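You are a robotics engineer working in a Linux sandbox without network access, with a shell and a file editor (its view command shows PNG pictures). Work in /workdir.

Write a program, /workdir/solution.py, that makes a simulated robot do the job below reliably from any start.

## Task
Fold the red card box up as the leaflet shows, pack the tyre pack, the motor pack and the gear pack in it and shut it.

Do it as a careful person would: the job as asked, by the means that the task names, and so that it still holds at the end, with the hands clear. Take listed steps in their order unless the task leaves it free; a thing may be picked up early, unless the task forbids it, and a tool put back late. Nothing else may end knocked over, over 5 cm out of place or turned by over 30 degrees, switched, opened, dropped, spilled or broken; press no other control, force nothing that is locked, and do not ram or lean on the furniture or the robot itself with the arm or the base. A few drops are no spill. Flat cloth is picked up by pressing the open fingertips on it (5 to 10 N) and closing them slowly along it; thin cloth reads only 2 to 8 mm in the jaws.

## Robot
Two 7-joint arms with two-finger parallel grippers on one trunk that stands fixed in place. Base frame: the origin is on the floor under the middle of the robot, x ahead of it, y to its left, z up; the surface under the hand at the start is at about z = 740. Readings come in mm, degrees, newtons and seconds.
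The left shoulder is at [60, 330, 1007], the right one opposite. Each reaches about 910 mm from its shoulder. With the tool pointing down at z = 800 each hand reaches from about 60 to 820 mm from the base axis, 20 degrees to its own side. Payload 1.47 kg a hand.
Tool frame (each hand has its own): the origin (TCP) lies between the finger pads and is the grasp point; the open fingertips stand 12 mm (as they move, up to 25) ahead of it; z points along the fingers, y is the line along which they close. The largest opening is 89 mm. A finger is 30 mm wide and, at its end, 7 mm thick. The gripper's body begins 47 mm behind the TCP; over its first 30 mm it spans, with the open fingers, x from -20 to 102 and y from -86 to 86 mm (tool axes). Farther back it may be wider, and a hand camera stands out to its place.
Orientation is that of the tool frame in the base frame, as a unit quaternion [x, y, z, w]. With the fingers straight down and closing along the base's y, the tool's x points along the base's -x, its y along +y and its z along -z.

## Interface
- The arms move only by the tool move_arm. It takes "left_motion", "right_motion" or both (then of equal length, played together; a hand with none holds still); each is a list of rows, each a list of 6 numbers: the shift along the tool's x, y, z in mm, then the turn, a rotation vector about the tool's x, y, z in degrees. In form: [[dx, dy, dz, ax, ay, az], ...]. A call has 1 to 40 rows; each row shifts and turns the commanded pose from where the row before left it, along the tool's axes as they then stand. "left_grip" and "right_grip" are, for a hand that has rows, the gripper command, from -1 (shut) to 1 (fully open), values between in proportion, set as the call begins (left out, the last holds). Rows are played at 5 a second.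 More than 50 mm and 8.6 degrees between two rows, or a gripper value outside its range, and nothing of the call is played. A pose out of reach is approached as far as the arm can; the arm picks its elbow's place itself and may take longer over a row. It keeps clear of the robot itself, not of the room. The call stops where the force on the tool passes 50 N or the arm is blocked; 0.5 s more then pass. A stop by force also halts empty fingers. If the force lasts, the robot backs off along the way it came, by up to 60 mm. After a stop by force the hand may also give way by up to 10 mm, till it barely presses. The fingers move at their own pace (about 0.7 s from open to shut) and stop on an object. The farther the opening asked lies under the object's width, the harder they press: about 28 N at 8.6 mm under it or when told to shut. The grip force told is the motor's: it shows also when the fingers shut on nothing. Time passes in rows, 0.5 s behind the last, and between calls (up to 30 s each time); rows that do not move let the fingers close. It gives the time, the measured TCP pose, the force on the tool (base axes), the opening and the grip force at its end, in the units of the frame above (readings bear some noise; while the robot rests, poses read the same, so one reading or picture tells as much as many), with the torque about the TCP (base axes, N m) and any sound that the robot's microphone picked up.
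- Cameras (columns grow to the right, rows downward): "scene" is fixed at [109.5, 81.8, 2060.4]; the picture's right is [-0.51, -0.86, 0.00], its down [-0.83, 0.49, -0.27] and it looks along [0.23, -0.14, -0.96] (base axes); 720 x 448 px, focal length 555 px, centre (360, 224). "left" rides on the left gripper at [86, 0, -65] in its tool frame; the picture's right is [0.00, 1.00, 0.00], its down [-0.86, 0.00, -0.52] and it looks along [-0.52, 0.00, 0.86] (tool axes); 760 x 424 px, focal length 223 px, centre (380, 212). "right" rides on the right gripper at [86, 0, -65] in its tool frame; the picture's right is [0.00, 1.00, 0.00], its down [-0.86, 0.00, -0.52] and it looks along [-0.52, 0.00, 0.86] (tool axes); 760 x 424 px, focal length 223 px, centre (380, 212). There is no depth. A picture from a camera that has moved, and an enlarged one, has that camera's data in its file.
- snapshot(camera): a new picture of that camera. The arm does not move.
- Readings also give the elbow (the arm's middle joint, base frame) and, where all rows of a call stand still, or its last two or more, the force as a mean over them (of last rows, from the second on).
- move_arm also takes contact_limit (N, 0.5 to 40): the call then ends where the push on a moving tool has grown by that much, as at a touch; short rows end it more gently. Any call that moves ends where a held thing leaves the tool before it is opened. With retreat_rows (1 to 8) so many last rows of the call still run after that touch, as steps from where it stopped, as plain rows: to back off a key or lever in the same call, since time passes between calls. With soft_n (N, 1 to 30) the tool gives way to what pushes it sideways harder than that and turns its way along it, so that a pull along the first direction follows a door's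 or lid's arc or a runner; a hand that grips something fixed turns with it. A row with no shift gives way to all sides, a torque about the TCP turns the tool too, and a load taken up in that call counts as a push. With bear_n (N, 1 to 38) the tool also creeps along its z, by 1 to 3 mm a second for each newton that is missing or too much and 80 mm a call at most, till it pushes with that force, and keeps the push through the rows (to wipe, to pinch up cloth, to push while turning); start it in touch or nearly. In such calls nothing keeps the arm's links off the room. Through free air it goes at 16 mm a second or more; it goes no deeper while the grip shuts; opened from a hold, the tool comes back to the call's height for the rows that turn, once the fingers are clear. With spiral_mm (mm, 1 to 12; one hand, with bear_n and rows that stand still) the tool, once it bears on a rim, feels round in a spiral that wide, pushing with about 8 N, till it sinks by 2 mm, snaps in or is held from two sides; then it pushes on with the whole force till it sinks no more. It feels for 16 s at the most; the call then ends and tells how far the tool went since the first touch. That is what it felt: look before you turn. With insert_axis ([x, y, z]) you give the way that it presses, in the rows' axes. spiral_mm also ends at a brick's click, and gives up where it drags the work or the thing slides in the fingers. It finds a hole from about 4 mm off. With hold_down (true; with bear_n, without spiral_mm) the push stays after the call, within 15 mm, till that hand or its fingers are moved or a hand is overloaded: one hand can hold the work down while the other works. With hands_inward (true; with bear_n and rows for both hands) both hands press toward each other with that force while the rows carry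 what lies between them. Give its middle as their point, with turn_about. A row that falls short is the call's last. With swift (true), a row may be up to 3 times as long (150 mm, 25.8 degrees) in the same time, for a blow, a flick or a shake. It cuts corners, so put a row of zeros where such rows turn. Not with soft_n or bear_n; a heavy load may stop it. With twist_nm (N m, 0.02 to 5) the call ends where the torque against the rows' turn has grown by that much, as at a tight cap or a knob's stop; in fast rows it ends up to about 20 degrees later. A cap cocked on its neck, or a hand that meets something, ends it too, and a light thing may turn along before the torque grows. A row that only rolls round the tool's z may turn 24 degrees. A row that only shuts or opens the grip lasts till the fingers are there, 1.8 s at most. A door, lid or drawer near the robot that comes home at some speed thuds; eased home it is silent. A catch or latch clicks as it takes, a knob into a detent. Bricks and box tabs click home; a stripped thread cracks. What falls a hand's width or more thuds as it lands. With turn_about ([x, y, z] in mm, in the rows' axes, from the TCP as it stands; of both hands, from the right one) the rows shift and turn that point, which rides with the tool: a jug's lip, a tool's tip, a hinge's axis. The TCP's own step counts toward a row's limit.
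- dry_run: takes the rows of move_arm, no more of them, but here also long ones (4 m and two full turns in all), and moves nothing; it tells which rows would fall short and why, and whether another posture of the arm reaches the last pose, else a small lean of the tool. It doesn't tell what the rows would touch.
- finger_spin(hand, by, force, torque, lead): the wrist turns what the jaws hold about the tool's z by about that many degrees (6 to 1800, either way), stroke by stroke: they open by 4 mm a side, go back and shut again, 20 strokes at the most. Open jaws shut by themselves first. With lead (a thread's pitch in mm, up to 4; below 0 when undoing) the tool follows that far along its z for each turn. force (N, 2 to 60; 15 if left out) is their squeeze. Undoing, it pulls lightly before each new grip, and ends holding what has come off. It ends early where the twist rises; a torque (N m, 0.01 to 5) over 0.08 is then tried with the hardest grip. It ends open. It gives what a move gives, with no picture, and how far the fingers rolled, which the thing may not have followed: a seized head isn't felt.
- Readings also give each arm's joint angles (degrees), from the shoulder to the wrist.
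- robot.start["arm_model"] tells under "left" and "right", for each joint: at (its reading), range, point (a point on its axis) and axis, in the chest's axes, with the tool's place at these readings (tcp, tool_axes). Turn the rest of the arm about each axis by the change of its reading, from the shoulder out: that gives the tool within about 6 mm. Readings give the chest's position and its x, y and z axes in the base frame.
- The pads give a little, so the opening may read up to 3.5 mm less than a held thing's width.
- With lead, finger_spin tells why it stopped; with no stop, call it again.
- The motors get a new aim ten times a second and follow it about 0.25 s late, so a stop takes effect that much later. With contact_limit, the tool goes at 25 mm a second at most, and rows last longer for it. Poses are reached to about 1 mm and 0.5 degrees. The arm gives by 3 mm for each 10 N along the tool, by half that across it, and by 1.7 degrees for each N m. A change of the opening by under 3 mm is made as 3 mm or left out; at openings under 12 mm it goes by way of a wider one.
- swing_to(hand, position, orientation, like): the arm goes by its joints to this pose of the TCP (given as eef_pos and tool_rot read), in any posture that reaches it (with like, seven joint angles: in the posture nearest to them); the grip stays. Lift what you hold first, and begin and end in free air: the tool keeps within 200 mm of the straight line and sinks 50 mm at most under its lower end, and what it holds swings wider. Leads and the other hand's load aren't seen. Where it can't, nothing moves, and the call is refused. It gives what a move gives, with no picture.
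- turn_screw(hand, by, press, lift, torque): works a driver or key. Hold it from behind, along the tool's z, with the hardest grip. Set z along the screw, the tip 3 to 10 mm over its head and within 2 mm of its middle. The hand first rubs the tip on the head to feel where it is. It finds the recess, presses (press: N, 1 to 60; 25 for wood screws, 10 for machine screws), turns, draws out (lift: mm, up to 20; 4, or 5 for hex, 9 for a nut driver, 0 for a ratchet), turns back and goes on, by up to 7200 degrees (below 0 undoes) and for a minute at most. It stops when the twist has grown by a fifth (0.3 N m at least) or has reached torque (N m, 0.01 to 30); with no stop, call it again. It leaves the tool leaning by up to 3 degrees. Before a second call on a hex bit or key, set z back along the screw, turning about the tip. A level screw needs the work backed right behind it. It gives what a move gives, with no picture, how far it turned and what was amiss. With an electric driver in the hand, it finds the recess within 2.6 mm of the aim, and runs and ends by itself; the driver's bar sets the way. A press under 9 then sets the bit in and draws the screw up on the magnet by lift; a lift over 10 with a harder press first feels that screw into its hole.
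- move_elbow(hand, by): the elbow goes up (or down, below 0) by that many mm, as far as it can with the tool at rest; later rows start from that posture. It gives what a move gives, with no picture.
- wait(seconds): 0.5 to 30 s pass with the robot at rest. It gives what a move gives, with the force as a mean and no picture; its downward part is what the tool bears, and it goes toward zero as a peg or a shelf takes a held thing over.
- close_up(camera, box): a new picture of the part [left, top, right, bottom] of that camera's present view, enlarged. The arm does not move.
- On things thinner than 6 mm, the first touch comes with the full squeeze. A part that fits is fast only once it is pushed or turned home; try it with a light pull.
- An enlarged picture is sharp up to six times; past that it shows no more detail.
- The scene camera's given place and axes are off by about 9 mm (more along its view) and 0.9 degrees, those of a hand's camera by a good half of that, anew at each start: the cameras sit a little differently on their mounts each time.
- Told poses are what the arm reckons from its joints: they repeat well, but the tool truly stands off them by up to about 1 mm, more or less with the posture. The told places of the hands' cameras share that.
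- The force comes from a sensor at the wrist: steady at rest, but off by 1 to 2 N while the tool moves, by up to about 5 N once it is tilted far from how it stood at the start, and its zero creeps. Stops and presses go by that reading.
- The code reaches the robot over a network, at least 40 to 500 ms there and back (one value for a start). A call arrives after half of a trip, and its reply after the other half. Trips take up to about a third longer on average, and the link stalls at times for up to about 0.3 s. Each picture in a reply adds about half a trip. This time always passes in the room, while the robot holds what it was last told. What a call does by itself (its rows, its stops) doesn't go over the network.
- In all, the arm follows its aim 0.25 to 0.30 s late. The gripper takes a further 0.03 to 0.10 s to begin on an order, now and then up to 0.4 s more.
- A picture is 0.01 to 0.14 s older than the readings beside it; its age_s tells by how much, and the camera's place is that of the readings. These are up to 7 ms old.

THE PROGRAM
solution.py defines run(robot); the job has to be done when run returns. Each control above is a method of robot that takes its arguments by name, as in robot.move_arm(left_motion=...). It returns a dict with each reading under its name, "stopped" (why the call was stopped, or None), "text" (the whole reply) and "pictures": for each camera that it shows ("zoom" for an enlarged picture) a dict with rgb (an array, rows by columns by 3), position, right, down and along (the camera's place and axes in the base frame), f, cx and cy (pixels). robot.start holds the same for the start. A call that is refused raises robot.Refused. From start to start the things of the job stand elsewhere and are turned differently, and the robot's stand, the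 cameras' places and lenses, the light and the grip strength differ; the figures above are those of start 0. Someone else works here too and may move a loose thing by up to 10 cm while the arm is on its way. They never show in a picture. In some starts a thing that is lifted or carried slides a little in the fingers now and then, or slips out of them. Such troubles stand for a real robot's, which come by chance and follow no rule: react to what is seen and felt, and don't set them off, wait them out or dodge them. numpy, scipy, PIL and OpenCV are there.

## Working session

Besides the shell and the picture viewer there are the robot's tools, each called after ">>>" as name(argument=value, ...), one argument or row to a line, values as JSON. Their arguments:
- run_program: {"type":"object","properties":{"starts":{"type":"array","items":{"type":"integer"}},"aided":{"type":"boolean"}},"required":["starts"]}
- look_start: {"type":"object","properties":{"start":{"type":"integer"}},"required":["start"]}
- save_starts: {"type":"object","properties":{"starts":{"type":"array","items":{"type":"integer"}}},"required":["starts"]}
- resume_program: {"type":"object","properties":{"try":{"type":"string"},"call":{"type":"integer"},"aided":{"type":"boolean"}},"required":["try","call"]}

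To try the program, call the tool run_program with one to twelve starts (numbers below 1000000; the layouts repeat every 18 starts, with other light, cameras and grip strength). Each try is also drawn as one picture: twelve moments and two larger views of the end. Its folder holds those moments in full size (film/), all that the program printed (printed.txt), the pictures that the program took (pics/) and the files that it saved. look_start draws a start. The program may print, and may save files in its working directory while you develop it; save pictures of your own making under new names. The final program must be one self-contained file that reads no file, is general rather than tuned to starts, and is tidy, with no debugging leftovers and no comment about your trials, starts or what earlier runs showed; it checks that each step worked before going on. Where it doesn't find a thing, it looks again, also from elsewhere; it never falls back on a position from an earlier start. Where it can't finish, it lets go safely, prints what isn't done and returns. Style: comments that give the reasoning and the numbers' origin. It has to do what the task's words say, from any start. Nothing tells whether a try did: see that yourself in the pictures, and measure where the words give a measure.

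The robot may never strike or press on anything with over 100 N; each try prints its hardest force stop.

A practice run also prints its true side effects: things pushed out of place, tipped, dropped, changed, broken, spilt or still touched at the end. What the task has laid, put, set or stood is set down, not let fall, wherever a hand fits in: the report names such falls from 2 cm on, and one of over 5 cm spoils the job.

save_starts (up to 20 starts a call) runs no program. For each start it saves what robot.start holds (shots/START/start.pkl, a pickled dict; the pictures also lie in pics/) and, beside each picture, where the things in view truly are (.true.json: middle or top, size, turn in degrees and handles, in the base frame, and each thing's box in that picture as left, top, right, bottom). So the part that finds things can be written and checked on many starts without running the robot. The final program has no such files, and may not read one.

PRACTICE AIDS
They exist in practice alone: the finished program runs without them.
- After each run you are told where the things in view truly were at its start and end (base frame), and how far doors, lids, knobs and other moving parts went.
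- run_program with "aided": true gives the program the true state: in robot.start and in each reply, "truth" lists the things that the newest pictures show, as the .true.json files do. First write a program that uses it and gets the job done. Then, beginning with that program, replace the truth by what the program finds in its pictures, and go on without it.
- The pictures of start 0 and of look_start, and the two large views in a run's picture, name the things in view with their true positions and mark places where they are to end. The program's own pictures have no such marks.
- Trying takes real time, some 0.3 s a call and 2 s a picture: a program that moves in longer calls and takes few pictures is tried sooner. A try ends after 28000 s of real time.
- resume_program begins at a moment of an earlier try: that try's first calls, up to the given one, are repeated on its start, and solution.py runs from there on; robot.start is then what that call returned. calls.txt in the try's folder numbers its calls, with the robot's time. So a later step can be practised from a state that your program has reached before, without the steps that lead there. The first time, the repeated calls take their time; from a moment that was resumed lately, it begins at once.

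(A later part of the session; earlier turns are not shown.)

>>> run_program(
  starts=[30026,30027,30030,30031,30032,30033],
  aided=true,
)

```text
start 30026: the program ran to its end; ended at 1435 s after 708 calls; force stops 0; side effects: none; picture: runs/064_start30026/film.png
truly, at the start (base frame, mm): red card box middle [350.0, 24.0, 741.0], turned -51.0 degrees; tyre pack middle [430.0, -174.0, 751.0], turned -137.0 degrees; red card box inside top [351.0, 25.0, 743.0], turned -51.0 degrees; motor pack middle [513.0, 294.0, 752.0], turned 91.0 degrees; gear pack middle [280.0, 208.0, 750.0], turned -172.0 degrees; scrap tray middle [420.0, 400.0, 751.0], turned -93.0 degrees; red card box right back ear middle [480.0, -9.0, 741.0], turned to 0.0 degrees (shut 90.0, open 0.0); leaflet middle [759.0, -2.0, 873.0], turned -94.0 degrees; red card box right side middle [416.0, -60.0, 741.0], turned to 0.0 degrees (shut 90.0, open 0.0); red card box right lid wing middle [537.0, 49.0, 741.0], turned to 0.0 degrees (shut 90.0, open 0.0); red thumb nut middle [440.0, 537.0, 791.0], turned -90.0 degrees; red card box left lid wing middle [415.0, 200.0, 741.0], turned to 0.0 degrees (shut 90.0, open 0.0); red card box lid flap middle [531.0, 168.0, 741.0], turned to 0.0 degrees (shut 90.0, open 0.0); red card box right front ear middle [351.0, -112.0, 741.0], turned to -0.0 degrees (shut 90.0, open 0.0); red card box lid middle [474.0, 123.0, 741.0], turned to -0.0 degrees (shut 90.0, open 0.0); red card box back wall middle [414.0, 75.0, 741.0], turned to -0.0 degrees (shut 90.0, open 0.0)
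truly, at the end (base frame, mm): red card box middle [375.0, 1.0, 741.0], turned -90.0 degrees; tyre pack middle [373.0, -40.0, 754.0], turned 179.0 degrees; red card box inside top [377.0, 1.0, 743.0], turned -90.0 degrees; motor pack middle [376.0, 9.0, 755.0], turned 180.0 degrees; gear pack middle [376.0, 50.0, 753.0], turned 180.0 degrees; scrap tray middle [420.0, 400.0, 751.0], turned -93.0 degrees; red card box left side middle [375.0, 88.0, 762.0], turned to 89.9 degrees (shut 90.0, open 0.0); red card box left lid wing middle [380.0, 82.0, 768.0], turned to 93.9 degrees (shut 90.0, open 0.0); red card box right side middle [375.0, -85.0, 762.0], turned to 90.0 degrees (shut 90.0, open 0.0); red card box right lid wing middle [379.0, -79.0, 768.0], turned to 95.5 degrees (shut 90.0, open 0.0); red card box left back ear middle [434.0, 64.0, 762.0], turned to 89.3 degrees (shut 90.0, open 0.0); red card box right back ear middle [433.0, -62.0, 762.0], turned to 89.3 degrees (shut 90.0, open 0.0); leaflet middle [648.0, 605.0, 873.0], turned -90.0 degrees; red card box wall top middle [316.0, 1.0, 783.0], turned to 82.1 degrees (shut 90.0, open 0.0)
truly, parts that move: red card box right back ear turns from 90 (shut) to 0 (open) degrees: 0 at the start, -28.3 to 144.7 on the way, 89.3 at the end; red card box right side turns from 90 (shut) to 0 (open) degrees: 0 at the start, 0 to 146.6 on the way, 90 at the end; red card box right lid wing turns from 90 (shut) to 0 (open) degrees: 0 at the start, 0 to 161.4 on the way, 95.5 at the end; red card box left lid wing turns from 90 (shut) to 0 (open) degrees: 0 at the start, 0 to 158.7 on the way, 93.9 at the end; red card box lid flap turns from 90 (shut) to 0 (open) degrees: 0 at the start, 0 to 100.6 on the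 way, 86.3 at the end; red card box right front ear turns from 90 (shut) to 0 (open) degrees: -0 at the start, -28.4 to 144.8 on the way, 89.5 at the end; red card box lid turns from 90 (shut) to 0 (open) degrees: -0 at the start, -0.4 to 92.9 on the way, 92.9 at the end; red card box back wall turns from 90 (shut) to 0 (open) degrees: -0 at the start, -0.4 to 90.6 on the way, 86.9 at the end
folding the back wall: the box is not where it was
packing the motor pack: its place is not free
packing the gear pack: the fingers missed it

start 30027: the program ran to its end; ended at 1501 s after 694 calls; force stops 0; side effects: none; picture: runs/064_start30027/film.png
truly, at the start (base frame, mm): red card box middle [477.0, 2.0, 741.0], turned -108.0 degrees; tyre pack middle [437.0, -171.0, 751.0], turned -48.0 degrees; red card box inside top [478.0, 1.0, 743.0], turned -108.0 degrees; motor pack middle [554.0, 227.0, 752.0], turned 178.0 degrees; gear pack middle [640.0, 161.0, 750.0], turned 169.0 degrees; red card box right side middle [443.0, -100.0, 741.0], turned to 0.0 degrees (shut 90.0, open 0.0); red card box right back ear middle [520.0, -125.0, 741.0], turned to 0.0 degrees (shut 90.0, open 0.0); red card box left front ear middle [431.0, 130.0, 741.0], turned to -0.0 degrees (shut 90.0, open 0.0); red card box right front ear middle [363.0, -73.0, 741.0], turned to -0.0 degrees (shut 90.0, open 0.0); red card box back wall middle [555.0, -24.0, 741.0], turned to -0.0 degrees (shut 90.0, open 0.0); red card box left side middle [511.0, 103.0, 741.0], turned to 0.0 degrees (shut 90.0, open 0.0); red card box front wall middle [399.0, 28.0, 741.0], turned to -0.0 degrees (shut 90.0, open 0.0); red card box right lid wing middle [599.0, -142.0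, 741.0], turned to 0.0 degrees (shut 90.0, open 0.0); red card box wall top middle [376.0, 35.0, 741.0], turned to -0.0 degrees (shut 90.0, open 0.0); red card box inner wall middle [354.0, 43.0, 741.0], turned to -0.0 degrees (shut 90.0, open 0.0); red card box lid middle [628.0, -49.0, 741.0], turned to -0.0 degrees (shut 90.0, open 0.0)
truly, at the end (base frame, mm): red card box middle [435.0, 1.0, 741.0], turned -91.0 degrees; tyre pack middle [434.0, -40.0, 754.0], turned -1.0 degrees; red card box inside top [436.0, 1.0, 743.0], turned -91.0 degrees; motor pack middle [436.0, 6.0, 755.0], turned 179.0 degrees; gear pack middle [436.0, 51.0, 753.0], turned 179.0 degrees; scrap tray middle [570.0, 400.0, 751.0], turned -93.0 degrees; red thumb nut middle [590.0, 537.0, 791.0], turned -90.0 degrees; red card box left side middle [435.0, 87.0, 762.0], turned to 89.7 degrees (shut 90.0, open 0.0); red card box right side middle [434.0, -86.0, 762.0], turned to 89.9 degrees (shut 90.0, open 0.0); red card box left lid wing middle [440.0, 81.0, 768.0], turned to 95.9 degrees (shut 90.0, open 0.0); red card box right lid wing middle [438.0, -80.0, 768.0], turned to 94.3 degrees (shut 90.0, open 0.0); drive gear middle [590.0, 578.0, 764.0], turned -84.0 degrees; gearbox cover middle [590.0, 605.0, 767.0], turned -90.0 degrees; red card box left back ear middle [494.0, 63.0, 762.0], turned to 89.3 degrees (shut 90.0, open 0.0); red card box right back ear middle [493.0, -63.0, 762.0], turned to 89.3 degrees (shut 90.0, open 0.0)
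truly, parts that move: red card box right side turns from 90 (shut) to 0 (open) degrees: 0 at the start, 0 to 146.3 on the way, 89.9 at the end; red card box right back ear turns from 90 (shut) to 0 (open) degrees: 0 at the start, -27.9 to 145.2 on the way, 89.3 at the end; red card box left front ear turns from 90 (shut) to 0 (open) degrees: -0 at the start, -30.3 to 144.8 on the way, 89.5 at the end; red card box right front ear turns from 90 (shut) to 0 (open) degrees: -0 at the start, -27.9 to 145.1 on the way, 89.5 at the end; red card box back wall turns from 90 (shut) to 0 (open) degrees: -0 at the start, -0.5 to 90.6 on the way, 86.9 at the end; red card box left side turns from 90 (shut) to 0 (open) degrees: 0 at the start, -0.1 to 147 on the way, 89.7 at the end; red card box front wall turns from 90 (shut) to 0 (open) degrees: -0 at the start, -0 to 90.7 on the way, 89.3 at the end; red card box right lid wing turns from 90 (shut) to 0 (open) degrees: 0 at the start, 0 to 159.3 on the way, 94.3 at the end
folding the right front ear: the box is not where it was
packing the tyre pack: its place is not free
packing the motor pack: its place is not free

start 30030: the program ran to its end; ended at 1040 s after 488 calls; force stops 0; side effects: post box on the floor; picture: runs/064_start30030/film.png
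truly, at the start (base frame, mm): red card box middle [503.0, 40.0, 741.0], turned -88.0 degrees; tyre pack middle [568.0, -180.0, 751.0], turned -24.0 degrees; red card box inside top [505.0, 40.0, 743.0], turned -88.0 degrees; motor pack middle [513.0, 220.0, 752.0], turned 177.0 degrees; gear pack middle [343.0, 244.0, 750.0], turned 146.0 degrees; scrap tray middle [520.0, 450.0, 751.0], turned -93.0 degrees; red card box right front ear middle [423.0, -70.0, 741.0], turned to -0.0 degrees (shut 90.0, open 0.0); red thumb nut middle [540.0, 587.0, 791.0], turned -90.0 degrees; red card box inner wall middle [373.0, 36.0, 741.0], turned to 0.0 degrees (shut 90.0, open 0.0); red card box wall top middle [397.0, 37.0, 741.0], turned to -0.0 degrees (shut 90.0, open 0.0); red card box right side middle [506.0, -67.0, 741.0], turned to 0.0 degrees (shut 90.0, open 0.0); red card box front wall middle [421.0, 37.0, 741.0], turned to -0.0 degrees (shut 90.0, open 0.0); red card box left back ear middle [581.0, 150.0, 741.0], turned to 0.0 degrees (shut 90.0, open 0.0); red card box left side middle [499.0, 147.0, 741.0], turned to 0.0 degrees (shut 90.0, open 0.0); red card box left lid wing middle [661.0, 143.0, 741.0], turned to 0.0 degrees (shut 90.0, open 0.0); red card box left front ear middle [415.0, 144.0, 741.0], turned to -0.0 degrees (shut 90.0, open 0.0)
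truly, at the end (base frame, mm): tyre pack middle [395.0, -43.0, 751.0], turned 0.0 degrees; motor pack middle [513.0, 220.0, 752.0], turned 177.0 degrees; gear pack middle [343.0, 244.0, 750.0], turned 146.0 degrees
truly, parts that move: red card box right front ear turns from 90 (shut) to 0 (open) degrees: -0 at the start, -27.9 to 145.5 on the way, 89.5 at the end; red card box inner wall turns from 90 (shut) to 0 (open) degrees: 0 at the start, 0 to 108.9 on the way, 97.5 at the end; red card box wall top turns from 90 (shut) to 0 (open) degrees: -0 at the start, -0 to 98.6 on the way, 81.4 at the end; red card box right side turns from 90 (shut) to 0 (open) degrees: 0 at the start, 0 to 146.4 on the way, 90.2 at the end; red card box front wall turns from 90 (shut) to 0 (open) degrees: -0 at the start, -0 to 90.7 on the way, 89.3 at the end; red card box left back ear turns from 90 (shut) to 0 (open) degrees: 0 at the start, -32 to 145.2 on the way, 85.8 at the end; red card box left side turns from 90 (shut) to 0 (open) degrees: 0 at the start, 0 to 147.4 on the way, 88.5 at the end; red card box left lid wing turns from 90 (shut) to 0 (open) degrees: 0 at the start, 0 to 161.7 on the way, 96.5 at the end
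standing the box on its floor: the box is not where it was
Stopped: the box is no longer to be seen as it should be. Not done: put the tyre pack in, put the motor pack in, put the gear pack in, shut the lid.

start 30031: the program ran to its end; ended at 1506 s after 741 calls; force stops 0; side effects: none; picture: runs/064_start30031/film.png
truly, at the start (base frame, mm): red card box middle [462.0, 71.0, 741.0], turned -124.0 degrees; tyre pack middle [357.0, -141.0, 751.0], turned -137.0 degrees; red card box inside top [463.0, 70.0, 743.0], turned -124.0 degrees; motor pack middle [537.0, 322.0, 752.0], turned -60.0 degrees; gear pack middle [504.0, 233.0, 750.0], turned -33.0 degrees; red card box right back ear middle [470.0, -63.0, 741.0], turned to 0.0 degrees (shut 90.0, open 0.0); red card box right lid wing middle [543.0, -99.0, 741.0], turned to 0.0 degrees (shut 90.0, open 0.0); red card box right side middle [402.0, -18.0, 741.0], turned to 0.0 degrees (shut 90.0, open 0.0); red card box back wall middle [530.0, 26.0, 741.0], turned to -0.0 degrees (shut 90.0, open 0.0); red card box lid middle [594.0, -17.0, 741.0], turned to -0.0 degrees (shut 90.0, open 0.0); red card box right front ear middle [333.0, 28.0, 741.0], turned to -0.0 degrees (shut 90.0, open 0.0); red card box lid flap middle [655.0, -57.0, 741.0], turned to 0.0 degrees (shut 90.0, open 0.0); red card box front wall middle [393.0, 117.0, 741.0], turned to -0.0 degrees (shut 90.0, open 0.0); red card box left front ear middle [451.0, 207.0, 741.0], turned to -0.0 degrees (shut 90.0, open 0.0); red card box wall top middle [373.0, 130.0, 741.0], turned to -0.0 degrees (shut 90.0, open 0.0); red card box inner wall middle [354.0, 143.0, 741.0], turned to 0.0 degrees (shut 90.0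, open 0.0)
truly, at the end (base frame, mm): red card box middle [380.0, 1.0, 741.0], turned -90.0 degrees; tyre pack middle [381.0, -39.0, 754.0], turned 179.0 degrees; red card box inside top [382.0, 1.0, 743.0], turned -90.0 degrees; motor pack middle [382.0, 8.0, 755.0], turned -1.0 degrees; gear pack middle [382.0, 51.0, 753.0], turned -1.0 degrees; scrap tray middle [520.0, 450.0, 751.0], turned -93.0 degrees; red thumb nut middle [540.0, 587.0, 791.0], turned -90.0 degrees; red card box left side middle [381.0, 87.0, 762.0], turned to 89.9 degrees (shut 90.0, open 0.0); red card box left lid wing middle [385.0, 81.0, 768.0], turned to 95.7 degrees (shut 90.0, open 0.0); red card box right side middle [380.0, -86.0, 762.0], turned to 90.0 degrees (shut 90.0, open 0.0); red card box right lid wing middle [384.0, -80.0, 768.0], turned to 95.3 degrees (shut 90.0, open 0.0); drive gear middle [540.0, 628.0, 764.0], turned -84.0 degrees; red card box left back ear middle [439.0, 64.0, 762.0], turned to 89.3 degrees (shut 90.0, open 0.0); gearbox cover middle [540.0, 655.0, 767.0], turned -90.0 degrees; red card box right back ear middle [438.0, -62.0, 762.0], turned to 89.3 degrees (shut 90.0, open 0.0); red card box wall top middle [322.0, 1.0, 783.0], turned to 81.5 degrees (shut 90.0, open 0.0)
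truly, parts that move: red card box right back ear turns from 90 (shut) to 0 (open) degrees: 0 at the start, -32.6 to 145.6 on the way, 89.3 at the end; red card box right lid wing turns from 90 (shut) to 0 (open) degrees: 0 at the start, 0 to 161.2 on the way, 95.3 at the end; red card box right side turns from 90 (shut) to 0 (open) degrees: 0 at the start, 0 to 147.5 on the way, 90 at the end; red card box back wall turns from 90 (shut) to 0 (open) degrees: -0 at the start, -0.5 to 90.6 on the way, 86.9 at the end; red card box lid turns from 90 (shut) to 0 (open) degrees: -0 at the start, -0.1 to 92.7 on the way, 92.7 at the end; red card box right front ear turns from 90 (shut) to 0 (open) degrees: -0 at the start, -32.7 to 145.1 on the way, 89.5 at the end; red card box lid flap turns from 90 (shut) to 0 (open) degrees: 0 at the start, 0 to 103.1 on the way, 86.1 at the end; red card box front wall turns from 90 (shut) to 0 (open) degrees: -0 at the start, -0 to 90.7 on the way, 89.4 at the end
locking the front wall: the box is not where it was
packing the tyre pack: it slipped
packing the motor pack: its place is not free
packing the gear pack: its place is not free

start 30032: the program ran to its end; ended at 1408 s after 674 calls; force stops 0; side effects: none; picture: runs/064_start30032/film.png
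truly, at the start (base frame, mm): red card box middle [546.0, -6.0, 741.0], turned -85.0 degrees; tyre pack middle [505.0, -242.0, 751.0], turned -58.0 degrees; red card box inside top [547.0, -6.0, 743.0], turned -85.0 degrees; motor pack middle [643.0, 191.0, 752.0], turned 15.0 degrees; gear pack middle [459.0, 254.0, 750.0], turned -8.0 degrees; red card box right front ear middle [472.0, -120.0, 741.0], turned to -0.0 degrees (shut 90.0, open 0.0); red card box wall top middle [440.0, -15.0, 741.0], turned to -0.0 degrees (shut 90.0, open 0.0); red card box inner wall middle [417.0, -17.0, 741.0], turned to 0.0 degrees (shut 90.0, open 0.0); red card box front wall middle [464.0, -13.0, 741.0], turned to -0.0 degrees (shut 90.0, open 0.0); red card box right side middle [555.0, -113.0, 741.0], turned to 0.0 degrees (shut 90.0, open 0.0); red card box right back ear middle [636.0, -105.0, 741.0], turned to 0.0 degrees (shut 90.0, open 0.0); red card box left front ear middle [452.0, 93.0, 741.0], turned to -0.0 degrees (shut 90.0, open 0.0); red card box back wall middle [628.0, 2.0, 741.0], turned to -0.0 degrees (shut 90.0, open 0.0); scrap tray middle [570.0, 400.0, 751.0], turned -93.0 degrees; red card box left side middle [536.0, 101.0, 741.0], turned to 0.0 degrees (shut 90.0, open 0.0); red card box left back ear middle [617.0, 108.0, 741.0], turned to 0.0 degrees (shut 90.0, open 0.0)
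truly, at the end (base frame, mm): red card box middle [436.0, 1.0, 741.0], turned -90.0 degrees; tyre pack middle [435.0, -41.0, 754.0], turned 180.0 degrees; red card box inside top [437.0, 1.0, 743.0], turned -90.0 degrees; motor pack middle [437.0, 4.0, 755.0], turned 0.0 degrees; gear pack middle [436.0, 48.0, 753.0], turned 0.0 degrees; scrap tray middle [570.0, 400.0, 751.0], turned -93.0 degrees; red thumb nut middle [590.0, 537.0, 791.0], turned -90.0 degrees; red card box left side middle [436.0, 87.0, 762.0], turned to 89.7 degrees (shut 90.0, open 0.0); red card box right side middle [435.0, -86.0, 762.0], turned to 90.5 degrees (shut 90.0, open 0.0); red card box left lid wing middle [441.0, 81.0, 768.0], turned to 96.6 degrees (shut 90.0, open 0.0); red card box right lid wing middle [440.0, -80.0, 768.0], turned to 95.4 degrees (shut 90.0, open 0.0); drive gear middle [590.0, 578.0, 764.0], turned -84.0 degrees; gearbox cover middle [590.0, 605.0, 767.0], turned -90.0 degrees; red card box left back ear middle [495.0, 64.0, 762.0], turned to 89.3 degrees (shut 90.0, open 0.0); red card box right back ear middle [494.0, -63.0, 762.0], turned to 89.3 degrees (shut 90.0, open 0.0)
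truly, parts that move: red card box right front ear turns from 90 (shut) to 0 (open) degrees: -0 at the start, -27.9 to 144.7 on the way, 89.5 at the end; red card box wall top turns from 90 (shut) to 0 (open) degrees: -0 at the start, -0 to 98.7 on the way, 81.5 at the end; red card box inner wall turns from 90 (shut) to 0 (open) degrees: 0 at the start, 0 to 109.2 on the way, 97.5 at the end; red card box front wall turns from 90 (shut) to 0 (open) degrees: -0 at the start, -0 to 90.8 on the way, 89.3 at the end; red card box right side turns from 90 (shut) to 0 (open) degrees: 0 at the start, 0 to 146.4 on the way, 90.5 at the end; red card box right back ear turns from 90 (shut) to 0 (open) degrees: 0 at the start, -27.9 to 145.6 on the way, 89.3 at the end; red card box left front ear turns from 90 (shut) to 0 (open) degrees: -0 at the start, -31.1 to 144.8 on the way, 89.5 at the end; red card box back wall turns from 90 (shut) to 0 (open) degrees: -0 at the start, -0.5 to 90.6 on the way, 86.9 at the end
locking the front wall: the box is not where it was
packing the tyre pack: the fingers missed it
packing the motor pack: its place is not free

start 30033: the program ran to its end; ended at 1261 s after 629 calls; force stops 0; side effects: none; picture: runs/064_start30033/film.png
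truly, at the start (base frame, mm): red card box middle [398.0, -93.0, 741.0], turned -64.0 degrees; tyre pack middle [282.0, -302.0, 751.0], turned -93.0 degrees; red card box inside top [399.0, -92.0, 743.0], turned -64.0 degrees; motor pack middle [270.0, 148.0, 752.0], turned 17.0 degrees; gear pack middle [612.0, 160.0, 750.0], turned 124.0 degrees; red card box left lid wing middle [499.0, 66.0, 741.0], turned to 0.0 degrees (shut 90.0, open 0.0); red card box left back ear middle [423.0, 39.0, 741.0], turned to 0.0 degrees (shut 90.0, open 0.0); red card box right side middle [446.0, -189.0, 741.0], turned to 0.0 degrees (shut 90.0, open 0.0); red card box right back ear middle [518.0, -152.0, 741.0], turned to 0.0 degrees (shut 90.0, open 0.0); red card box left side middle [350.0, 3.0, 741.0], turned to 0.0 degrees (shut 90.0, open 0.0); red card box lid middle [540.0, -22.0, 741.0], turned to -0.0 degrees (shut 90.0, open 0.0); red card box right front ear middle [370.0, -226.0, 741.0], turned to -0.0 degrees (shut 90.0, open 0.0); red card box back wall middle [472.0, -56.0, 741.0], turned to -0.0 degrees (shut 90.0, open 0.0); red card box right lid wing middle [586.0, -108.0, 741.0], turned to 0.0 degrees (shut 90.0, open 0.0); red card box lid flap middle [605.0, 10.0, 741.0], turned to 0.0 degrees (shut 90.0, open 0.0); scrap tray middle [420.0, 350.0, 751.0], turned -93.0 degrees
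truly, at the end (base frame, mm): red card box middle [383.0, -47.0, 741.0], turned -100.0 degrees; red card box inside top [385.0, -47.0, 743.0], turned -100.0 degrees; motor pack middle [268.0, 208.0, 752.0], turned 0.0 degrees; gear pack middle [612.0, 200.0, 750.0], turned 180.0 degrees; scrap tray middle [420.0, 350.0, 751.0], turned -93.0 degrees; red card box right lid wing middle [497.0, -148.0, 817.0], turned to 97.5 degrees (shut 90.0, open 0.0); red card box right side middle [369.0, -132.0, 762.0], turned to 90.1 degrees (shut 90.0, open 0.0); red card box right back ear middle [432.0, -119.0, 762.0], turned to 85.7 degrees (shut 90.0, open 0.0); leaflet middle [649.0, 555.0, 873.0], turned -90.0 degrees; red card box lid flap middle [561.0, -77.0, 856.0], turned to 49.4 degrees (shut 90.0, open 0.0); red card box wall top middle [326.0, -37.0, 783.0], turned to 81.4 degrees (shut 90.0, open 0.0); red card box lid middle [518.0, -70.0, 804.0], turned to -0.2 degrees (shut 90.0, open 0.0); red card box inner wall middle [329.0, -37.0, 763.0], turned to 97.4 degrees (shut 90.0, open 0.0); red card box front wall middle [322.0, -36.0, 762.0], turned to 89.3 degrees (shut 90.0, open 0.0); red card box left side middle [398.0, 39.0, 762.0], turned to 88.6 degrees (shut 90.0, open 0.0); red card box back wall middle [460.0, -60.0, 755.0], turned to 39.7 degrees (shut 90.0, open 0.0)
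truly, parts that move: red card box left lid wing turns from 90 (shut) to 0 (open) degrees: 0 at the start, 0 to 159.4 on the way, 95.1 at the end; red card box left back ear turns from 90 (shut) to 0 (open) degrees: 0 at the start, -41.8 to 145 on the way, 85.2 at the end; red card box right side turns from 90 (shut) to 0 (open) degrees: 0 at the start, 0 to 146.4 on the way, 90.1 at the end; red card box right back ear turns from 90 (shut) to 0 (open) degrees: 0 at the start, -27.9 to 145.2 on the way, 85.7 at the end; red card box left side turns from 90 (shut) to 0 (open) degrees: 0 at the start, 0 to 149.7 on the way, 88.6 at the end; red card box lid turns from 90 (shut) to 0 (open) degrees: -0 at the start, -0.2 to 2.8 on the way, -0.2 at the end; red card box right front ear turns from 90 (shut) to 0 (open) degrees: -0 at the start, -27.9 to 145.3 on the way, 89.5 at the end; red card box back wall turns from 90 (shut) to 0 (open) degrees: -0 at the start, -0.5 to 85.5 on the way, 39.7 at the end
folding the flap: the box is not where it was
packing the tyre pack: its place is not free
sliding the box: a finger came down on the card's edge
sliding the box: a finger came down on the card's edge
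sliding the box: a finger came down on the card's edge
sliding the box: a finger came down on the card's edge
sliding the box: a finger came down on the card's edge
Stopped: the box could not be brought in front of the robot. Not done: put the motor pack in, put the gear pack in, shut the lid.
```

```bash
cd /workdir && ls && wc -l src/* && cat mk.sh && cat src/e_job.py
```

```text
__pycache__
dev
mk.sh
mont.py
p.sh
pics
q.sh
rs.sh
runs
shots
solution.py
src
start0
sum.sh
vis.py
  123 src/a_base.py
  125 src/b_model.py
  340 src/b_vision.py
  215 src/c_arms.py
  179 src/d_moves.py
  811 src/e_job.py
 1793 total
#!/bin/bash
# mk.sh [extra dev files]: builds solution.py; with no argument the clean program
cd /workdir; cat src/a_base.py src/b_model.py src/b_vision.py src/c_arms.py src/d_moves.py src/e_job.py > solution.py
for f in "$@"; do cat dev/$f.py >> solution.py; done; python3 -m py_compile solution.py
# ------------------------------------------------------------------- the job

class Bench:
    """The two arms, and all that is known of the table, the box and the packs."""

    def __init__(self, robot):
        self.right, self.left = Arm(robot, "right"), Arm(robot, "left")
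        self.arms = {1: self.right, -1: self.left}
        self.box = None
        self.locked = ()        # panels that can no longer turn
        # Where the box lies while its walls are folded, while it is tipped onto its
        # lid, and for packing and shutting.
        self.spot = self.lid_spot = self.last_spot = None
        self.packs = {}         # those still on the table
        self.packed = []
        self.failures = []      # (a pack as it lay, the hold) for each try that went wrong
        self.top = None         # the cells of the table's top,
        self.bare = None        # those with nothing on them but the job's things,
        self.reserved = None    # and those that the box will need

    def overview(self, arm, point, height=320, camera=INWARD, slant=0):
        """A picture from over a point, with the other hand out of the way."""
        arm.rise(CLEAR)
        self.arms[-arm.side].rest()
        arm.hover(Frame(*point[:2], -90, arm.side).view((0, 0, height), camera, slant))
        if arm.gap < 80:
            arm.grip(OPEN)
        return arm.snapshot()

    def survey(self):
        """Find the blank, the packs and the free table. Each camera sees the blank from
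        three headings, which also tells how it sits on its mount."""
        # Each view: x, y toward the arm's own side, height, heading. One round takes in
        # all that the arms can reach; the second is for when the first shows too little.
        for spots in (((450, 170, 400, 250), (480, 20, 330, INWARD), (490, 60, 280, 70)),
                      ((380, 250, 380, BACK), (540, 150, 380, 130), (350, 0, 330, 220))):
            views = [self.overview(arm, (x, -arm.side * y), height, camera)
                     for arm, (x, y, height, camera) in product(self.arms.values(), spots)]
            box = search_box(views, Box(x=450, y=0), range(0, 360, 4))
            cameras = [arm.camera for arm in self.arms.values()]
            self.box, fitting = fit_box(views, box, PLACE, cameras, (10, 8, 6, 4, 3, 3))
            if fitting > 0.8:    # a flat blank shows nearly all of its outline
                break
        else:
            raise GiveUp("the flat blank was not found")
        self.top, self.bare = map_table(views, self.box)
        for name in PACK_SIZES:
            self.packs[name] = self.pick_out(views, name) or self.search_pack(name)
            self.bare |= self.packs[name].footprint(25) & self.top

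    def others(self, name):
        return [pack for pack in (*self.packs.values(), *self.packed) if pack.name != name]

    def pick_out(self, views, name, limit=1.6):
        """The pack on the table's top on which most views agree, or None. A pack in
        plain view fits its outline to about 1 mm, and it cannot lie where another does."""
        found = [(misfit, pack) for view in views for misfit, pack in see_packs(view, name)
                 if misfit < limit and (pack.footprint() & self.top).any()
                 and all(pack.distance(other) > 18 for other in self.others(name))]

        def support(entry):
            return sum(entry[1].distance(other) < 12 for _, other in found) - entry[0]

        return max(found, key=support)[1] if found else None

    def search_pack(self, name):
        """Look for a pack over each part of the table in turn."""
        spots = ((400, 200), (520, 220), (330, 260), (450, 60))
        for (x, y), arm in product(spots, self.arms.values()):
            pack = self.pick_out([self.overview(arm, (x, -arm.side * y), 300)], name)
            if pack:
                return pack
        raise GiveUp(f"the {name} pack was not found")

    def look(self, arm, choices=None):
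        """Measure the box from above its two sides; if it does not fit, look with the other
        hand and from other heights. `choices` gives, for the panels just worked on, the
        angles that they may now have."""
        choices = choices or {}
        # Seen askew, the flap's tip hides the same spot of the table at 20 and at 50
        # degrees. So while the lid is worked on, one view is from over the flap.
        spots = ((100, 28), (-110, 190 if self.box["floor"] > 10 else 28))
        for arm, height in ((arm, 300), (self.arms[-arm.side], 320), (arm, 270)):
            views = [self.overview(arm, self.box.frame().point((0, y, 0)) + aside * arm.side * Y,
                                   height, slant=aside / 6) for aside, y in spots]
            arm.rest()
            box = self.box
            for searches in (0, 4):    # first where it was, then all over the table
                for _ in range(searches):
                    found = search_box(views, box, self.box["yaw"] + np.arange(-60, 61, 4))
                    box = box.toward(found, 0.6, box["floor"])    # 0.6 takes out the overshoot
                for name, angles in [*choices.items()] * 2:
                    box = search_angle(views, box, name, angles)
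                free = {name: 10 if name in choices else 2
                        for name in PANELS if name in box and name not in self.locked}
                box, fitting = fit_box(views, box, {**PLACE, **free})
                if fitting > 0.55:    # gloss and the brown cut edges take up to 0.4 of it
                    self.box = box
                    self.note_packs(views)
                    return views
        raise GiveUp("the box is no longer to be seen as it should be")

    def note_packs(self, views):
        """Keep up with packs that someone has moved."""
        for name in self.packs:
            self.packs[name] = self.pick_out(views, name) or self.packs[name]

    def recheck(self, arm):
        """Measure the box's place again from where the hand now hovers: it may have been
        moved, and the other hand may hide up to half of it."""
        box, fitting = fit_box([arm.snapshot()], self.box, PLACE)
        if fitting < 0.45 or norm(box.middle() - self.box.middle()) > 10:
            raise Failed("the box is not where it was")
        self.box = box

    def let_go(self, first):
        """Take both hands up off the work."""
        for arm in (first, self.arms[-first.side]):
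            if 1.5 < arm.gap < 20:
                let_go_card(arm)
            arm.rise(CLEAR)

    def attempt(self, name, arm, act, choices, done, tries=3):
        """Do a step, look at what came of it, and do it again if it fell short."""
        for _ in range(tries):
            try:
                act()
            except Failed as reason:
                print(f"{name}: {reason}")
            self.let_go(arm)
            self.look(arm, choices)
            if done():
                return
        raise GiveUp(f"{name} did not work")

    # ---- room to work

    def blocked(self):
        """The cells on which something stands; the table's rim never looks quite bare."""
        return ~grown(~self.top, 14) & ~self.bare

    def work_area(self, box, far=285):
        """Where the card and the fingers may come while the box lies there: some 40 mm round
        the blank, and 80 mm at the front, where the hand leans."""
        return area(box.frame(), -170, 170, -230, far)

    def choose_spot(self, nearest, support, far, reachable):
        """A place for the box, square to the robot, with the table under the part of it
        from y = `support` back, and nothing standing near it up to y = `far`. Both hands
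        have the most room around x = 380."""
        def cost(box):
            loose = area(box.frame(), -130, 130, support, 250) & ~self.top
            return (5 * np.sum(loose | self.work_area(box, far) & self.blocked())
                    + np.hypot(box["x"] - 380, box["y"]))

        spots = [Box(x=x, y=y, yaw=-90)
                 for x, y in product(range(nearest, 520, 6), range(-120, 121, 12))]
        for spot in filter(reachable, sorted(spots, key=cost)):
            return spot
        raise GiveUp("there is no place to work within reach")

    def clear_away(self, zone):
        """Set the packs that lie in a zone aside, each at the nearest free place."""
        for name in self.packs:
            for _ in range(4):
                if not (self.packs[name].footprint() & zone).any():
                    break
                try:
                    self.set_aside(name, zone)
                except Failed as reason:
                    print(f"setting the {name} pack aside: {reason}")
            else:
                raise GiveUp(f"the {name} pack could not be moved out of the way")

    def obstacles(self, name):
        """The cells of all that stands up from the table, but for one pack."""
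        taken = [pack.footprint() for pack in self.others(name)]
        if "right side" in self.box or "left side" in self.box:    # all but the floor inside
            taken.append(footprint(self.box) & ~area(self.box.frame(), -80, 80, -49, 53))
        return np.any([self.blocked()] + taken, 0)

    def crowding(self, pack):
        """How many cells are taken where the open fingers and the gripper's body have to
        come down."""
        reach = pack.size[0] / 2 + 24    # 10 mm of play, and the finger's thickness
        fingers = area(pack.frame(), -reach, reach, pack.aside - 16, pack.aside + 16)
        body = area(pack.frame(), -86, 86, pack.aside - 20, pack.aside + 20)
        return np.sum(fingers & self.obstacles(pack.name) & ~pack.footprint(2)
                      | body & footprint(self.box, BODY))

    def with_room(self, pack):
        """The pack, to be held off its middle if that keeps the fingers off a wall."""
        return min((pack._replace(aside=aside) for aside in (0, 5, -5, 10, -10)),
                   key=lambda held: self.crowding(held) + abs(held.aside) / 3)

    def ends_are_blocked(self, pack):
        """Whether the fingers have clearly more room at the pack's long sides."""
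        ends, sides = (self.crowding(self.with_room(held)) for held in (pack, pack.crosswise()))
        return ends > sides + 3

    def set_aside(self, name, zone):
        """Lay a pack flat at the nearest place outside a zone where its ends are free."""
        pack, size = self.packs[name], PACK_SIZES[name]
        zone = zone | self.reserved | footprint(self.box) | ~self.top
        goals = []
        for yaw in (0, 90):    # its length along the base's x or y
            taken = 0    # it keeps 12 mm off the zone, and leaves 35 mm for a finger at each end
            for forbidden, extra in ((zone, (24, 24, 0)), (self.obstacles(name), (70, 20, 0))):
                shape = Pack(name, *GRID[25, 25, :2], yaw, vec(*size) + extra).footprint()[:51, :51]
                taken = taken | cv2.dilate(forbidden.astype(np.uint8), shape.astype(np.uint8))
            free = GRID[::2, ::2][taken[::2, ::2] == 0]
            goals += [Pack(name, x, y, yaw, size) for x, y, _ in free]

        def cost(goal):    # from behind the box, it would later have to go round the raised lid
            return (goal.distance(pack) + 0.3 * abs(wrap(goal.yaw - pack.yaw, 180))
                    + 400 * (abs(goal.y - self.last_spot["y"]) < 180))

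        goals.sort(key=cost)
        ways = [pack.crosswise()] if self.ends_are_blocked(pack) else [pack, pack.crosswise()]
        for held in ways:
            for goal in goals if self.choose_hold(held, held) else ():
                hold = self.choose_hold(held, goal.like(held))
                if hold:
                    self.carry(hold, held, [goal])
                    hold.arm.rest()
                    return
        raise GiveUp(f"no hand can take the {name} pack to a free place")

    # ---- carrying packs

    def choose_hold(self, pack, goal):
        """The hold that best takes the pack to its goal, or None: by the arm on whose side
        it lies, the camera clear of what stands near, and not one that has failed there.
        Close to its own base an arm runs out of elbow; a lean of 15 degrees gives it back
        some 12, and still keeps the gripper's body over the box's walls."""
        options, blocked = {}, self.blocked() | footprint(self.box, BODY)
        failed = [hold for place, hold in self.failures if place.distance(pack) < 20]
        for hold in starmap(Hold, product(self.arms.values(), (BACK, FRONT), (0, 15, -15))):
            postures = [hold.arm.chain.posture(hold.pose(place, height))
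                        for place, height in product((pack, goal), (0, CLEAR))]
            margin = min(margin for margin, _ in postures)
            # The wrist has to get there by the short way round.
            if margin > 4 and np.ptp([joints[6] for _, joints in postures]) < 170:
                under_camera = [area(place.frame(), -45, 45, 0, 110 * sin(hold.camera))
                                for place in (pack, goal)]
                options[hold] = (margin - 20 * (margin < 8) - abs(hold.lean)
                                 - 0.1 * hold.arm.side * (pack.y + goal.y)
                                 - 0.1 * np.sum(under_camera & blocked)
                                 - 12 * failed.count(hold))
        return max(options, key=options.get, default=None)

    def take(self, hold, pack):
        """Look at the pack from close by and take it; returns it as seen."""
        arm, name, span = hold.arm, pack.name, pack.size[0]
        self.arms[-arm.side].rest()
        arm.hover(hold.pose(pack))
        arm.grip(OPEN)
        views = [arm.snapshot()]
        seen = self.pick_out(views, name)
        if not seen:    # gloss can wash a pack out, but only from within some 15 degrees
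            arm.move(arm.aim.moved(-100 * pack.frame().axes @ heading(hold.camera)))
            views.append(arm.snapshot())
            # One that leans on a wall fits neither of its shapes well.
            seen = self.pick_out(views, name) or self.pick_out(views, name, 3)
        self.packs[name] = seen or self.search_pack(name)
        if not seen or seen.distance(pack) > 20 or abs(seen.like(pack).yaw - pack.yaw) > 25:
            raise Failed("it is not where it was")
        pack = self.with_room(seen.like(pack))
        arm.move(hold.pose(pack, 140), gap=span + 20, still=3)
        # By feel: the hand may meet what stands near, or the pack, if it was moved meanwhile.
< truncated lines 298-524 >
...elf.box.frame(-1), (30, 20), BACK, (15, 25))
            self.recheck(self.right)
            if self.box["front"] < 40:
                raise_front(self.right, self.box.frame())
            self.box.update(sprung_back)
            roll_front(self.right, self.box.frame())
            self.box.update(locked)

        choices = {"top": (80, 55, 30, 0), "inner": (99, 60, 27, 0), "front": range(89, 0, -10)}
        self.attempt("locking the front wall", self.right, act, choices,
                     lambda: self.right.clicks >= TABS and self.box["front"] > 80)
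        self.box.update(locked)
        self.locked = tuple(locked)

    # ---- step 7: the back wall

    # The box either lies on its lid, its floor tilted, or stands with the lid raised.
    TIPPED = {"floor": range(0, 61, 5), "back": range(0, 61, 10)}

    def fold_back(self):
        """Stand the box on its back crease, which bends it against the table. It sinks
        back to about 43 degrees and stays so, the lid flat and free to work on."""
        def act():
            self.make_room(self.spot if self.box["floor"] < 10 else self.lid_spot)
            self.clear_away(self.work_area(self.lid_spot))
            self.take_wall(self.right, 1, -35)
            start = self.box["floor"]
            rising = [self.box.toward(self.lid_spot, min(1, (a - start) / 40), a)
                      for a in np.linspace(start, 88, 18)[1:]]
            sinking = [self.box.toward(self.lid_spot, 1, a) for a in (80, 72, 64, 56, 48)]
            self.right.move([wall_grip(state, 1, -35, lift=1) for state in rising],
                            step=15, angle=6, holding=True)
            self.right.wait(SET_TIME)
            self.right.move([wall_grip(state, 1, -35, lift=1) for state in sinking], holding=True)
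            self.box = sinking[-1].changed({"back": 0})

        self.attempt("folding the back wall", self.right, act, self.TIPPED,
                     lambda: self.box["floor"] > 30)

    def lay_on_lid(self):
        """See to it that the box still lies on its lid, with room around it."""
        if self.box["floor"] < 25:
            self.fold_back()
        self.make_room(self.lid_spot)

    def stand_up(self):
        """Tip the box back onto its floor; the lid then leans back by about 50 degrees."""
        def act():
            self.clear_away(self.work_area(self.last_spot) | self.work_area(self.box))
            self.take_wall(self.right, 1, -30)
            start = self.box["floor"]
            states = [self.box.toward(self.last_spot, part, start * (1 - part))
                      for part in np.linspace(0, 1, 9)[1:]]
            poses = [wall_grip(state, 1, -30, lift=min(1, state["floor"])) for state in states]
            self.right.move(poses, step=15, holding=True)
            self.box = states[-1].changed({"back": max(start, self.box["back"])})

        self.attempt("standing the box on its floor", self.right, act, self.TIPPED,
                     lambda: self.box["floor"] < 5)
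        self.box["floor"] = 0
        self.locked += ("floor",)

    # ---- step 8: the flap and the wings

    @staticmethod
    def flap_edge(box):
        return Edge(box.frame(), (20, FLAP_Y), 90, 32.5, INWARD)

    def fold_flap(self):
        """The flap is only stood up, and springs back to about 50 degrees: its spring
        against the front wall is what will keep the lid shut. It comes before the
        wings, over which the holding hand has to lie."""
        def act():
            self.lay_on_lid()
            self.right.hover(self.flap_edge(self.box).start())
            self.pin(self.left, self.box.frame(-1), (0, 135), FRONT, (42, -10), 35)
            self.recheck(self.right)
            lift_edge(self.right, self.flap_edge(self.box))

        self.attempt("folding the flap", self.right, act,
                     {"flap": range(0, 91, 10), **self.TIPPED}, lambda: self.box["flap"] > 35)

    def fold_wing(self, side):
        """From 160 degrees the wing springs back to 95, so that it passes inside the side wall."""
        name, worker = SIDE_NAME[side] + " wing", self.arms[side]

        def edge():
            return Edge(self.box.frame(side), (WING_X, 171), 0, 32.5, BACK)

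        def act():
            self.lay_on_lid()
            worker.hover(edge().start())
            self.pin(self.arms[-side], self.box.frame(-side), (30, 165), BACK, (25, 0), 35)
            self.recheck(worker)
            if self.box[name] < 42:
                lift_edge(worker, edge())
            overbend(worker, edge(), 165, 10)

        self.attempt(f"folding the {name}", worker, act,
                     {name: range(0, 121, 10), **self.TIPPED}, lambda: self.box[name] > 88)

    # ---- packing

    # Side by side with their lengths from front to back: 11 mm or more between them,
    # and room left for the wings (14 mm) and the flap (25 mm).
    SLOTS = {"tyre": 42, "motor": -6, "gear": -48}

    def slot(self, name):
        """The pack as it is to lie in the box."""
        x, y, _ = self.box.frame().point((self.SLOTS[name], 2, 0))
        return Pack(name, x, y, self.box["yaw"] + 90, PACK_SIZES[name])

    def is_packed(self, view, name):
        """Whether most of the red floor is hidden at the pack's place in the box."""
        top = self.slot(name).corners()[[1, 3, 7, 5]] + CARD * UP
        return view.card[fill(view.shape, [view.project(top)]) > 0].mean() < 0.4

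    def put_in(self, name):
        """One try at carrying a pack to its place in the box."""
        if not self.box.is_near(self.last_spot, 25, 8):
            self.slide_to(self.last_spot)
        pack, goal, frame = self.packs[name], self.slot(name), self.box.frame()
        hold = self.choose_hold(pack, goal.like(pack))
        if not hold or pack.is_too_tall() or self.ends_are_blocked(pack):
            self.set_aside(name, pack.footprint())
            raise Failed("it had to be laid out first")
        across, along, _ = frame.local(vec(pack.x, pack.y, TABLE))

        def at(place, out, along):
            x, y, _ = frame.point((np.sign(across) * out, along, 0))
            return place._replace(x=x, y=y)

        # In from the side, far enough out for the hand's camera to pass the raised lid.
        route = [at(goal, np.clip(abs(across), 200, 215), 2), at(goal, 145, 2), goal]
        if abs(across) < 200 and along > HALF_Y:
            route.insert(0, at(pack, 200, along))
        elif abs(across) < 150 and along > -HALF_Y:
            route = [goal]
        self.carry(hold, pack, route, CARD)

    def pack(self, name):
        """Put a pack in, and again from wherever it is found if it was moved or has slipped."""
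        for _ in range(8):
            try:
                self.put_in(name)
            except Failed as reason:
                print(f"packing the {name} pack: {reason}")
            self.let_go(self.right)
            views = self.look(min(self.arms.values(), key=lambda arm: abs(arm.aim.position[1])))
            inside = all(self.is_packed(view, name) for view in views)
            if inside and not self.packs[name].is_too_tall():
                del self.packs[name]
                self.packed.append(self.slot(name))
                return
        raise GiveUp(f"the {name} pack could not be put in")

    # ---- step 9: the lid

    @staticmethod
    def behind_lid(box, back, lid):
        """The left hand's pose against the lid's outside. While the lid still leans
        back, only its far edge can be reached from above."""
        state = Box(back=back, lid=lid)
        if back + lid <= 90:
            point = state.outside("lid", 35, FLAP_Y + 1) - 20 * UP
        else:
            point = state.outside("lid", 35, LID_Y + 85)
        lean = np.interp(back + lid, (100, 148), (0, 25))
        return box.frame(-1).pose(point, BACK, (0, lean), fingertip() - 15 * X)

    def bring_lid_over(self):
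        """The left hand pushes the back wall up and the lid over from behind, while the
        right one keeps the box down by its front wall."""
        back, lid, backward = self.box["back"], self.box["lid"], self.box.frame().axes[:, 1]
        start = self.behind_lid(self.box, back, lid).moved(20 * backward)
        self.left.hover(start)
        wall = self.box.frame().pose((30, -63, 56), BACK, (0, -24))
        self.right.hover(wall)
        self.recheck(self.right)
        if back + lid > 145:    # over already; the tuck begins at 90 + 58 degrees
            return
        self.right.move(wall, gap=0, still=2)
        self.right.press(12)
        self.left.move(start, gap=0)
        states = [(angle, lid) for angle in np.linspace(back, 85, 8)]
        states += [(90, angle) for angle in (10, 25, 40, 50, 58) if angle > lid]
        self.left.move([self.behind_lid(self.box, *state) for state in states], step=12, still=2)
        self.right.rise(75)
        self.right.move(self.right.aim.moved(50 * UP - 40 * backward))

    def tuck_flap(self):
        """The right hand's front finger bends the flap in behind the front wall while
        its rear finger brings the lid down; the left hand stands behind the box."""
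        frame, gap, arm = self.box.frame(), 24, self.right

        def on_flap(lid, flap):
            point = Box(back=90, lid=lid, flap=flap).outside("flap", 25, FLAP_Y + 18)
            return frame.pose(point, INWARD, (0, -43), fingertip(gap, -1))

        def on_lid(lid, lean):
            point = Box(back=90, lid=lid).outside("lid", 25, LID_Y + 98)
            return frame.pose(point, INWARD, (0, -lean), fingertip(gap, 1))

        def fence(y, z):
            return self.box.frame(-1).pose((-25, y, z), BACK, at=fingertip(70) - 15 * X)

        def goes_freely(pose):
            """The springs lift the hand by up to 2.5 N; more is the flap's edge on the wall."""
            arm.move(pose.moved(give), step=6, angle=4, still=2)
            return arm.force[2] - zero[2] < 4

        arm.swing(on_flap(58, 51).moved(50 * UP))
        arm.move(on_flap(58, 51).moved(20 * UP), gap=gap, still=2)
        zero, give = arm.force, np.zeros(3)
        arm.move(on_flap(59, 51), step=10)
        off_lid = self.left.aim.moved(frame.axes @ vec(0, 30, 80))
        self.left.move([off_lid, fence(95, 110), fence(85, 38)], gap=70)
        self.left.move(fence(62, 38), step=5)
        for lid, flap in ((62, 60), (64, 74), (66, 87), (68, 98)):
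            goes_freely(on_flap(lid, flap))
            # The arm yields to the springs' 4 or 5 N; most of that is made up for.
            give += 0.7 * (on_flap(lid, flap).position - arm.pose.position)
        # The flap's edge passes the wall's top with the lid at 73 degrees, if it is bent by
        # 96 or more. It is bent no farther than need be, since that weakens its spring.
        for flap in (107, 113, 119):
            goes_freely(on_flap(69, flap))
            states = ((72, flap), (75, flap), (77, flap - 3))
            if all(goes_freely(on_flap(*state)) for state in states):
                break
        else:
            raise Failed("the flap does not go in behind the front wall")
        give[:] = 0
        if not all(goes_freely(on_lid(*state)) for state in ((78, 33), (80, 23))):
            raise Failed("the lid does not go down")
        self.left.move([fence(85, 38), fence(100, 150)])
        self.left.rest()
        # Pressed home and held, which takes the spring out of the lid's crease.
        arm.move([on_lid(lid, lean) for lid, lean in ((83, 13), (86, 3), (89, 0), (92, 0))],
                 step=4, angle=4, still=2)
        arm.wait(SET_TIME)

    def shut_lid(self):
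        """The lid counts as shut when, with the hands off, it lies level within 7 degrees."""
        def act():
            if self.box["lid"] < 50:    # farther over, it covers the walls by which it is moved
                self.make_room(self.last_spot)
            self.bring_lid_over()
            self.tuck_flap()
            self.box.update(back=88, lid=90, flap=90)

        choices = {"back": range(88, 30, -8), "lid": range(90, -1, -10)}
        self.attempt("shutting the lid", self.right, act, choices,
                     lambda: self.box["back"] + self.box["lid"] > 173)

    # ---- all of it

    def steps(self):
        """The steps in their order, each as (what it does, the call)."""
        yield "find the blank and the packs", self.prepare
        yield "fold the sides", self.fold_sides
        for side, word in SIDE_NAME.items():
            yield f"fold the {word} front ear", lambda side=side: self.fold_ear(side, -1)
        yield "start the front wall", self.start_front
        yield "lock the front wall", self.fold_front
        for side, word in SIDE_NAME.items():
            yield f"fold the {word} back ear", lambda side=side: self.fold_ear(side, 1)
        yield "fold the back wall", self.fold_back
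        yield "fold the flap", self.fold_flap
        for side, word in SIDE_NAME.items():
            yield f"fold the {word} wing", lambda side=side: self.fold_wing(side)
        yield "stand the box up", self.stand_up
        for name in PACK_SIZES:
            yield f"put the {name} pack in", lambda name=name: self.pack(name)
        yield "shut the lid", self.shut_lid

    def prepare(self):
        """Look round, choose the box's places and move the packs off them."""
        def reaches_lid(box):
            return self.left.margin(self.behind_lid(box, 35, 0).moved(vec(30, 0, 90))) > 10

        def reaches_flap(box):
            return self.right.margin(self.flap_edge(box).pose(60, CLEAR)) > 15

        self.survey()
        # Nearer than 356 mm, the wrist that rolls the front wall meets the robot's body.
        self.spot = self.choose_spot(356, -125, 268, lambda box: True)
        self.last_spot = self.choose_spot(356, -100, 268, reaches_lid)
        # On its lid the box may overhang at the front, but the hand needs room behind the flap.
        self.lid_spot = self.choose_spot(310, -50, 320, reaches_flap)
        self.reserved = (self.work_area(self.spot) | self.work_area(self.lid_spot)
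                         | self.work_area(self.last_spot) | self.sliding_way(self.spot)[1])
        self.clear_away(self.reserved)

    def fold_sides(self):
        side = self.fold_first_side()
        self.slide_to(self.spot)
        self.fold_side(-side, self.arms[-side])


def run(robot):
    """Do the steps; whether or not they all succeed, let go and park both hands."""
    job = Job(robot)
    steps = list(job.steps())
    try:
        while steps:
            steps[0][1]()
            steps.pop(0)
    except Exception as reason:    # whatever went wrong, the hands have to let go
        print(f"Stopped: {reason}. Not done: {', '.join(name for name, _ in steps)}.")
    for arm in job.arms.values():
        try:
            job.let_go(arm)
            arm.rest()
        except (Failed, robot.Refused) as reason:
            print(f"The {arm.hand} hand could not be parked: {reason}")
```

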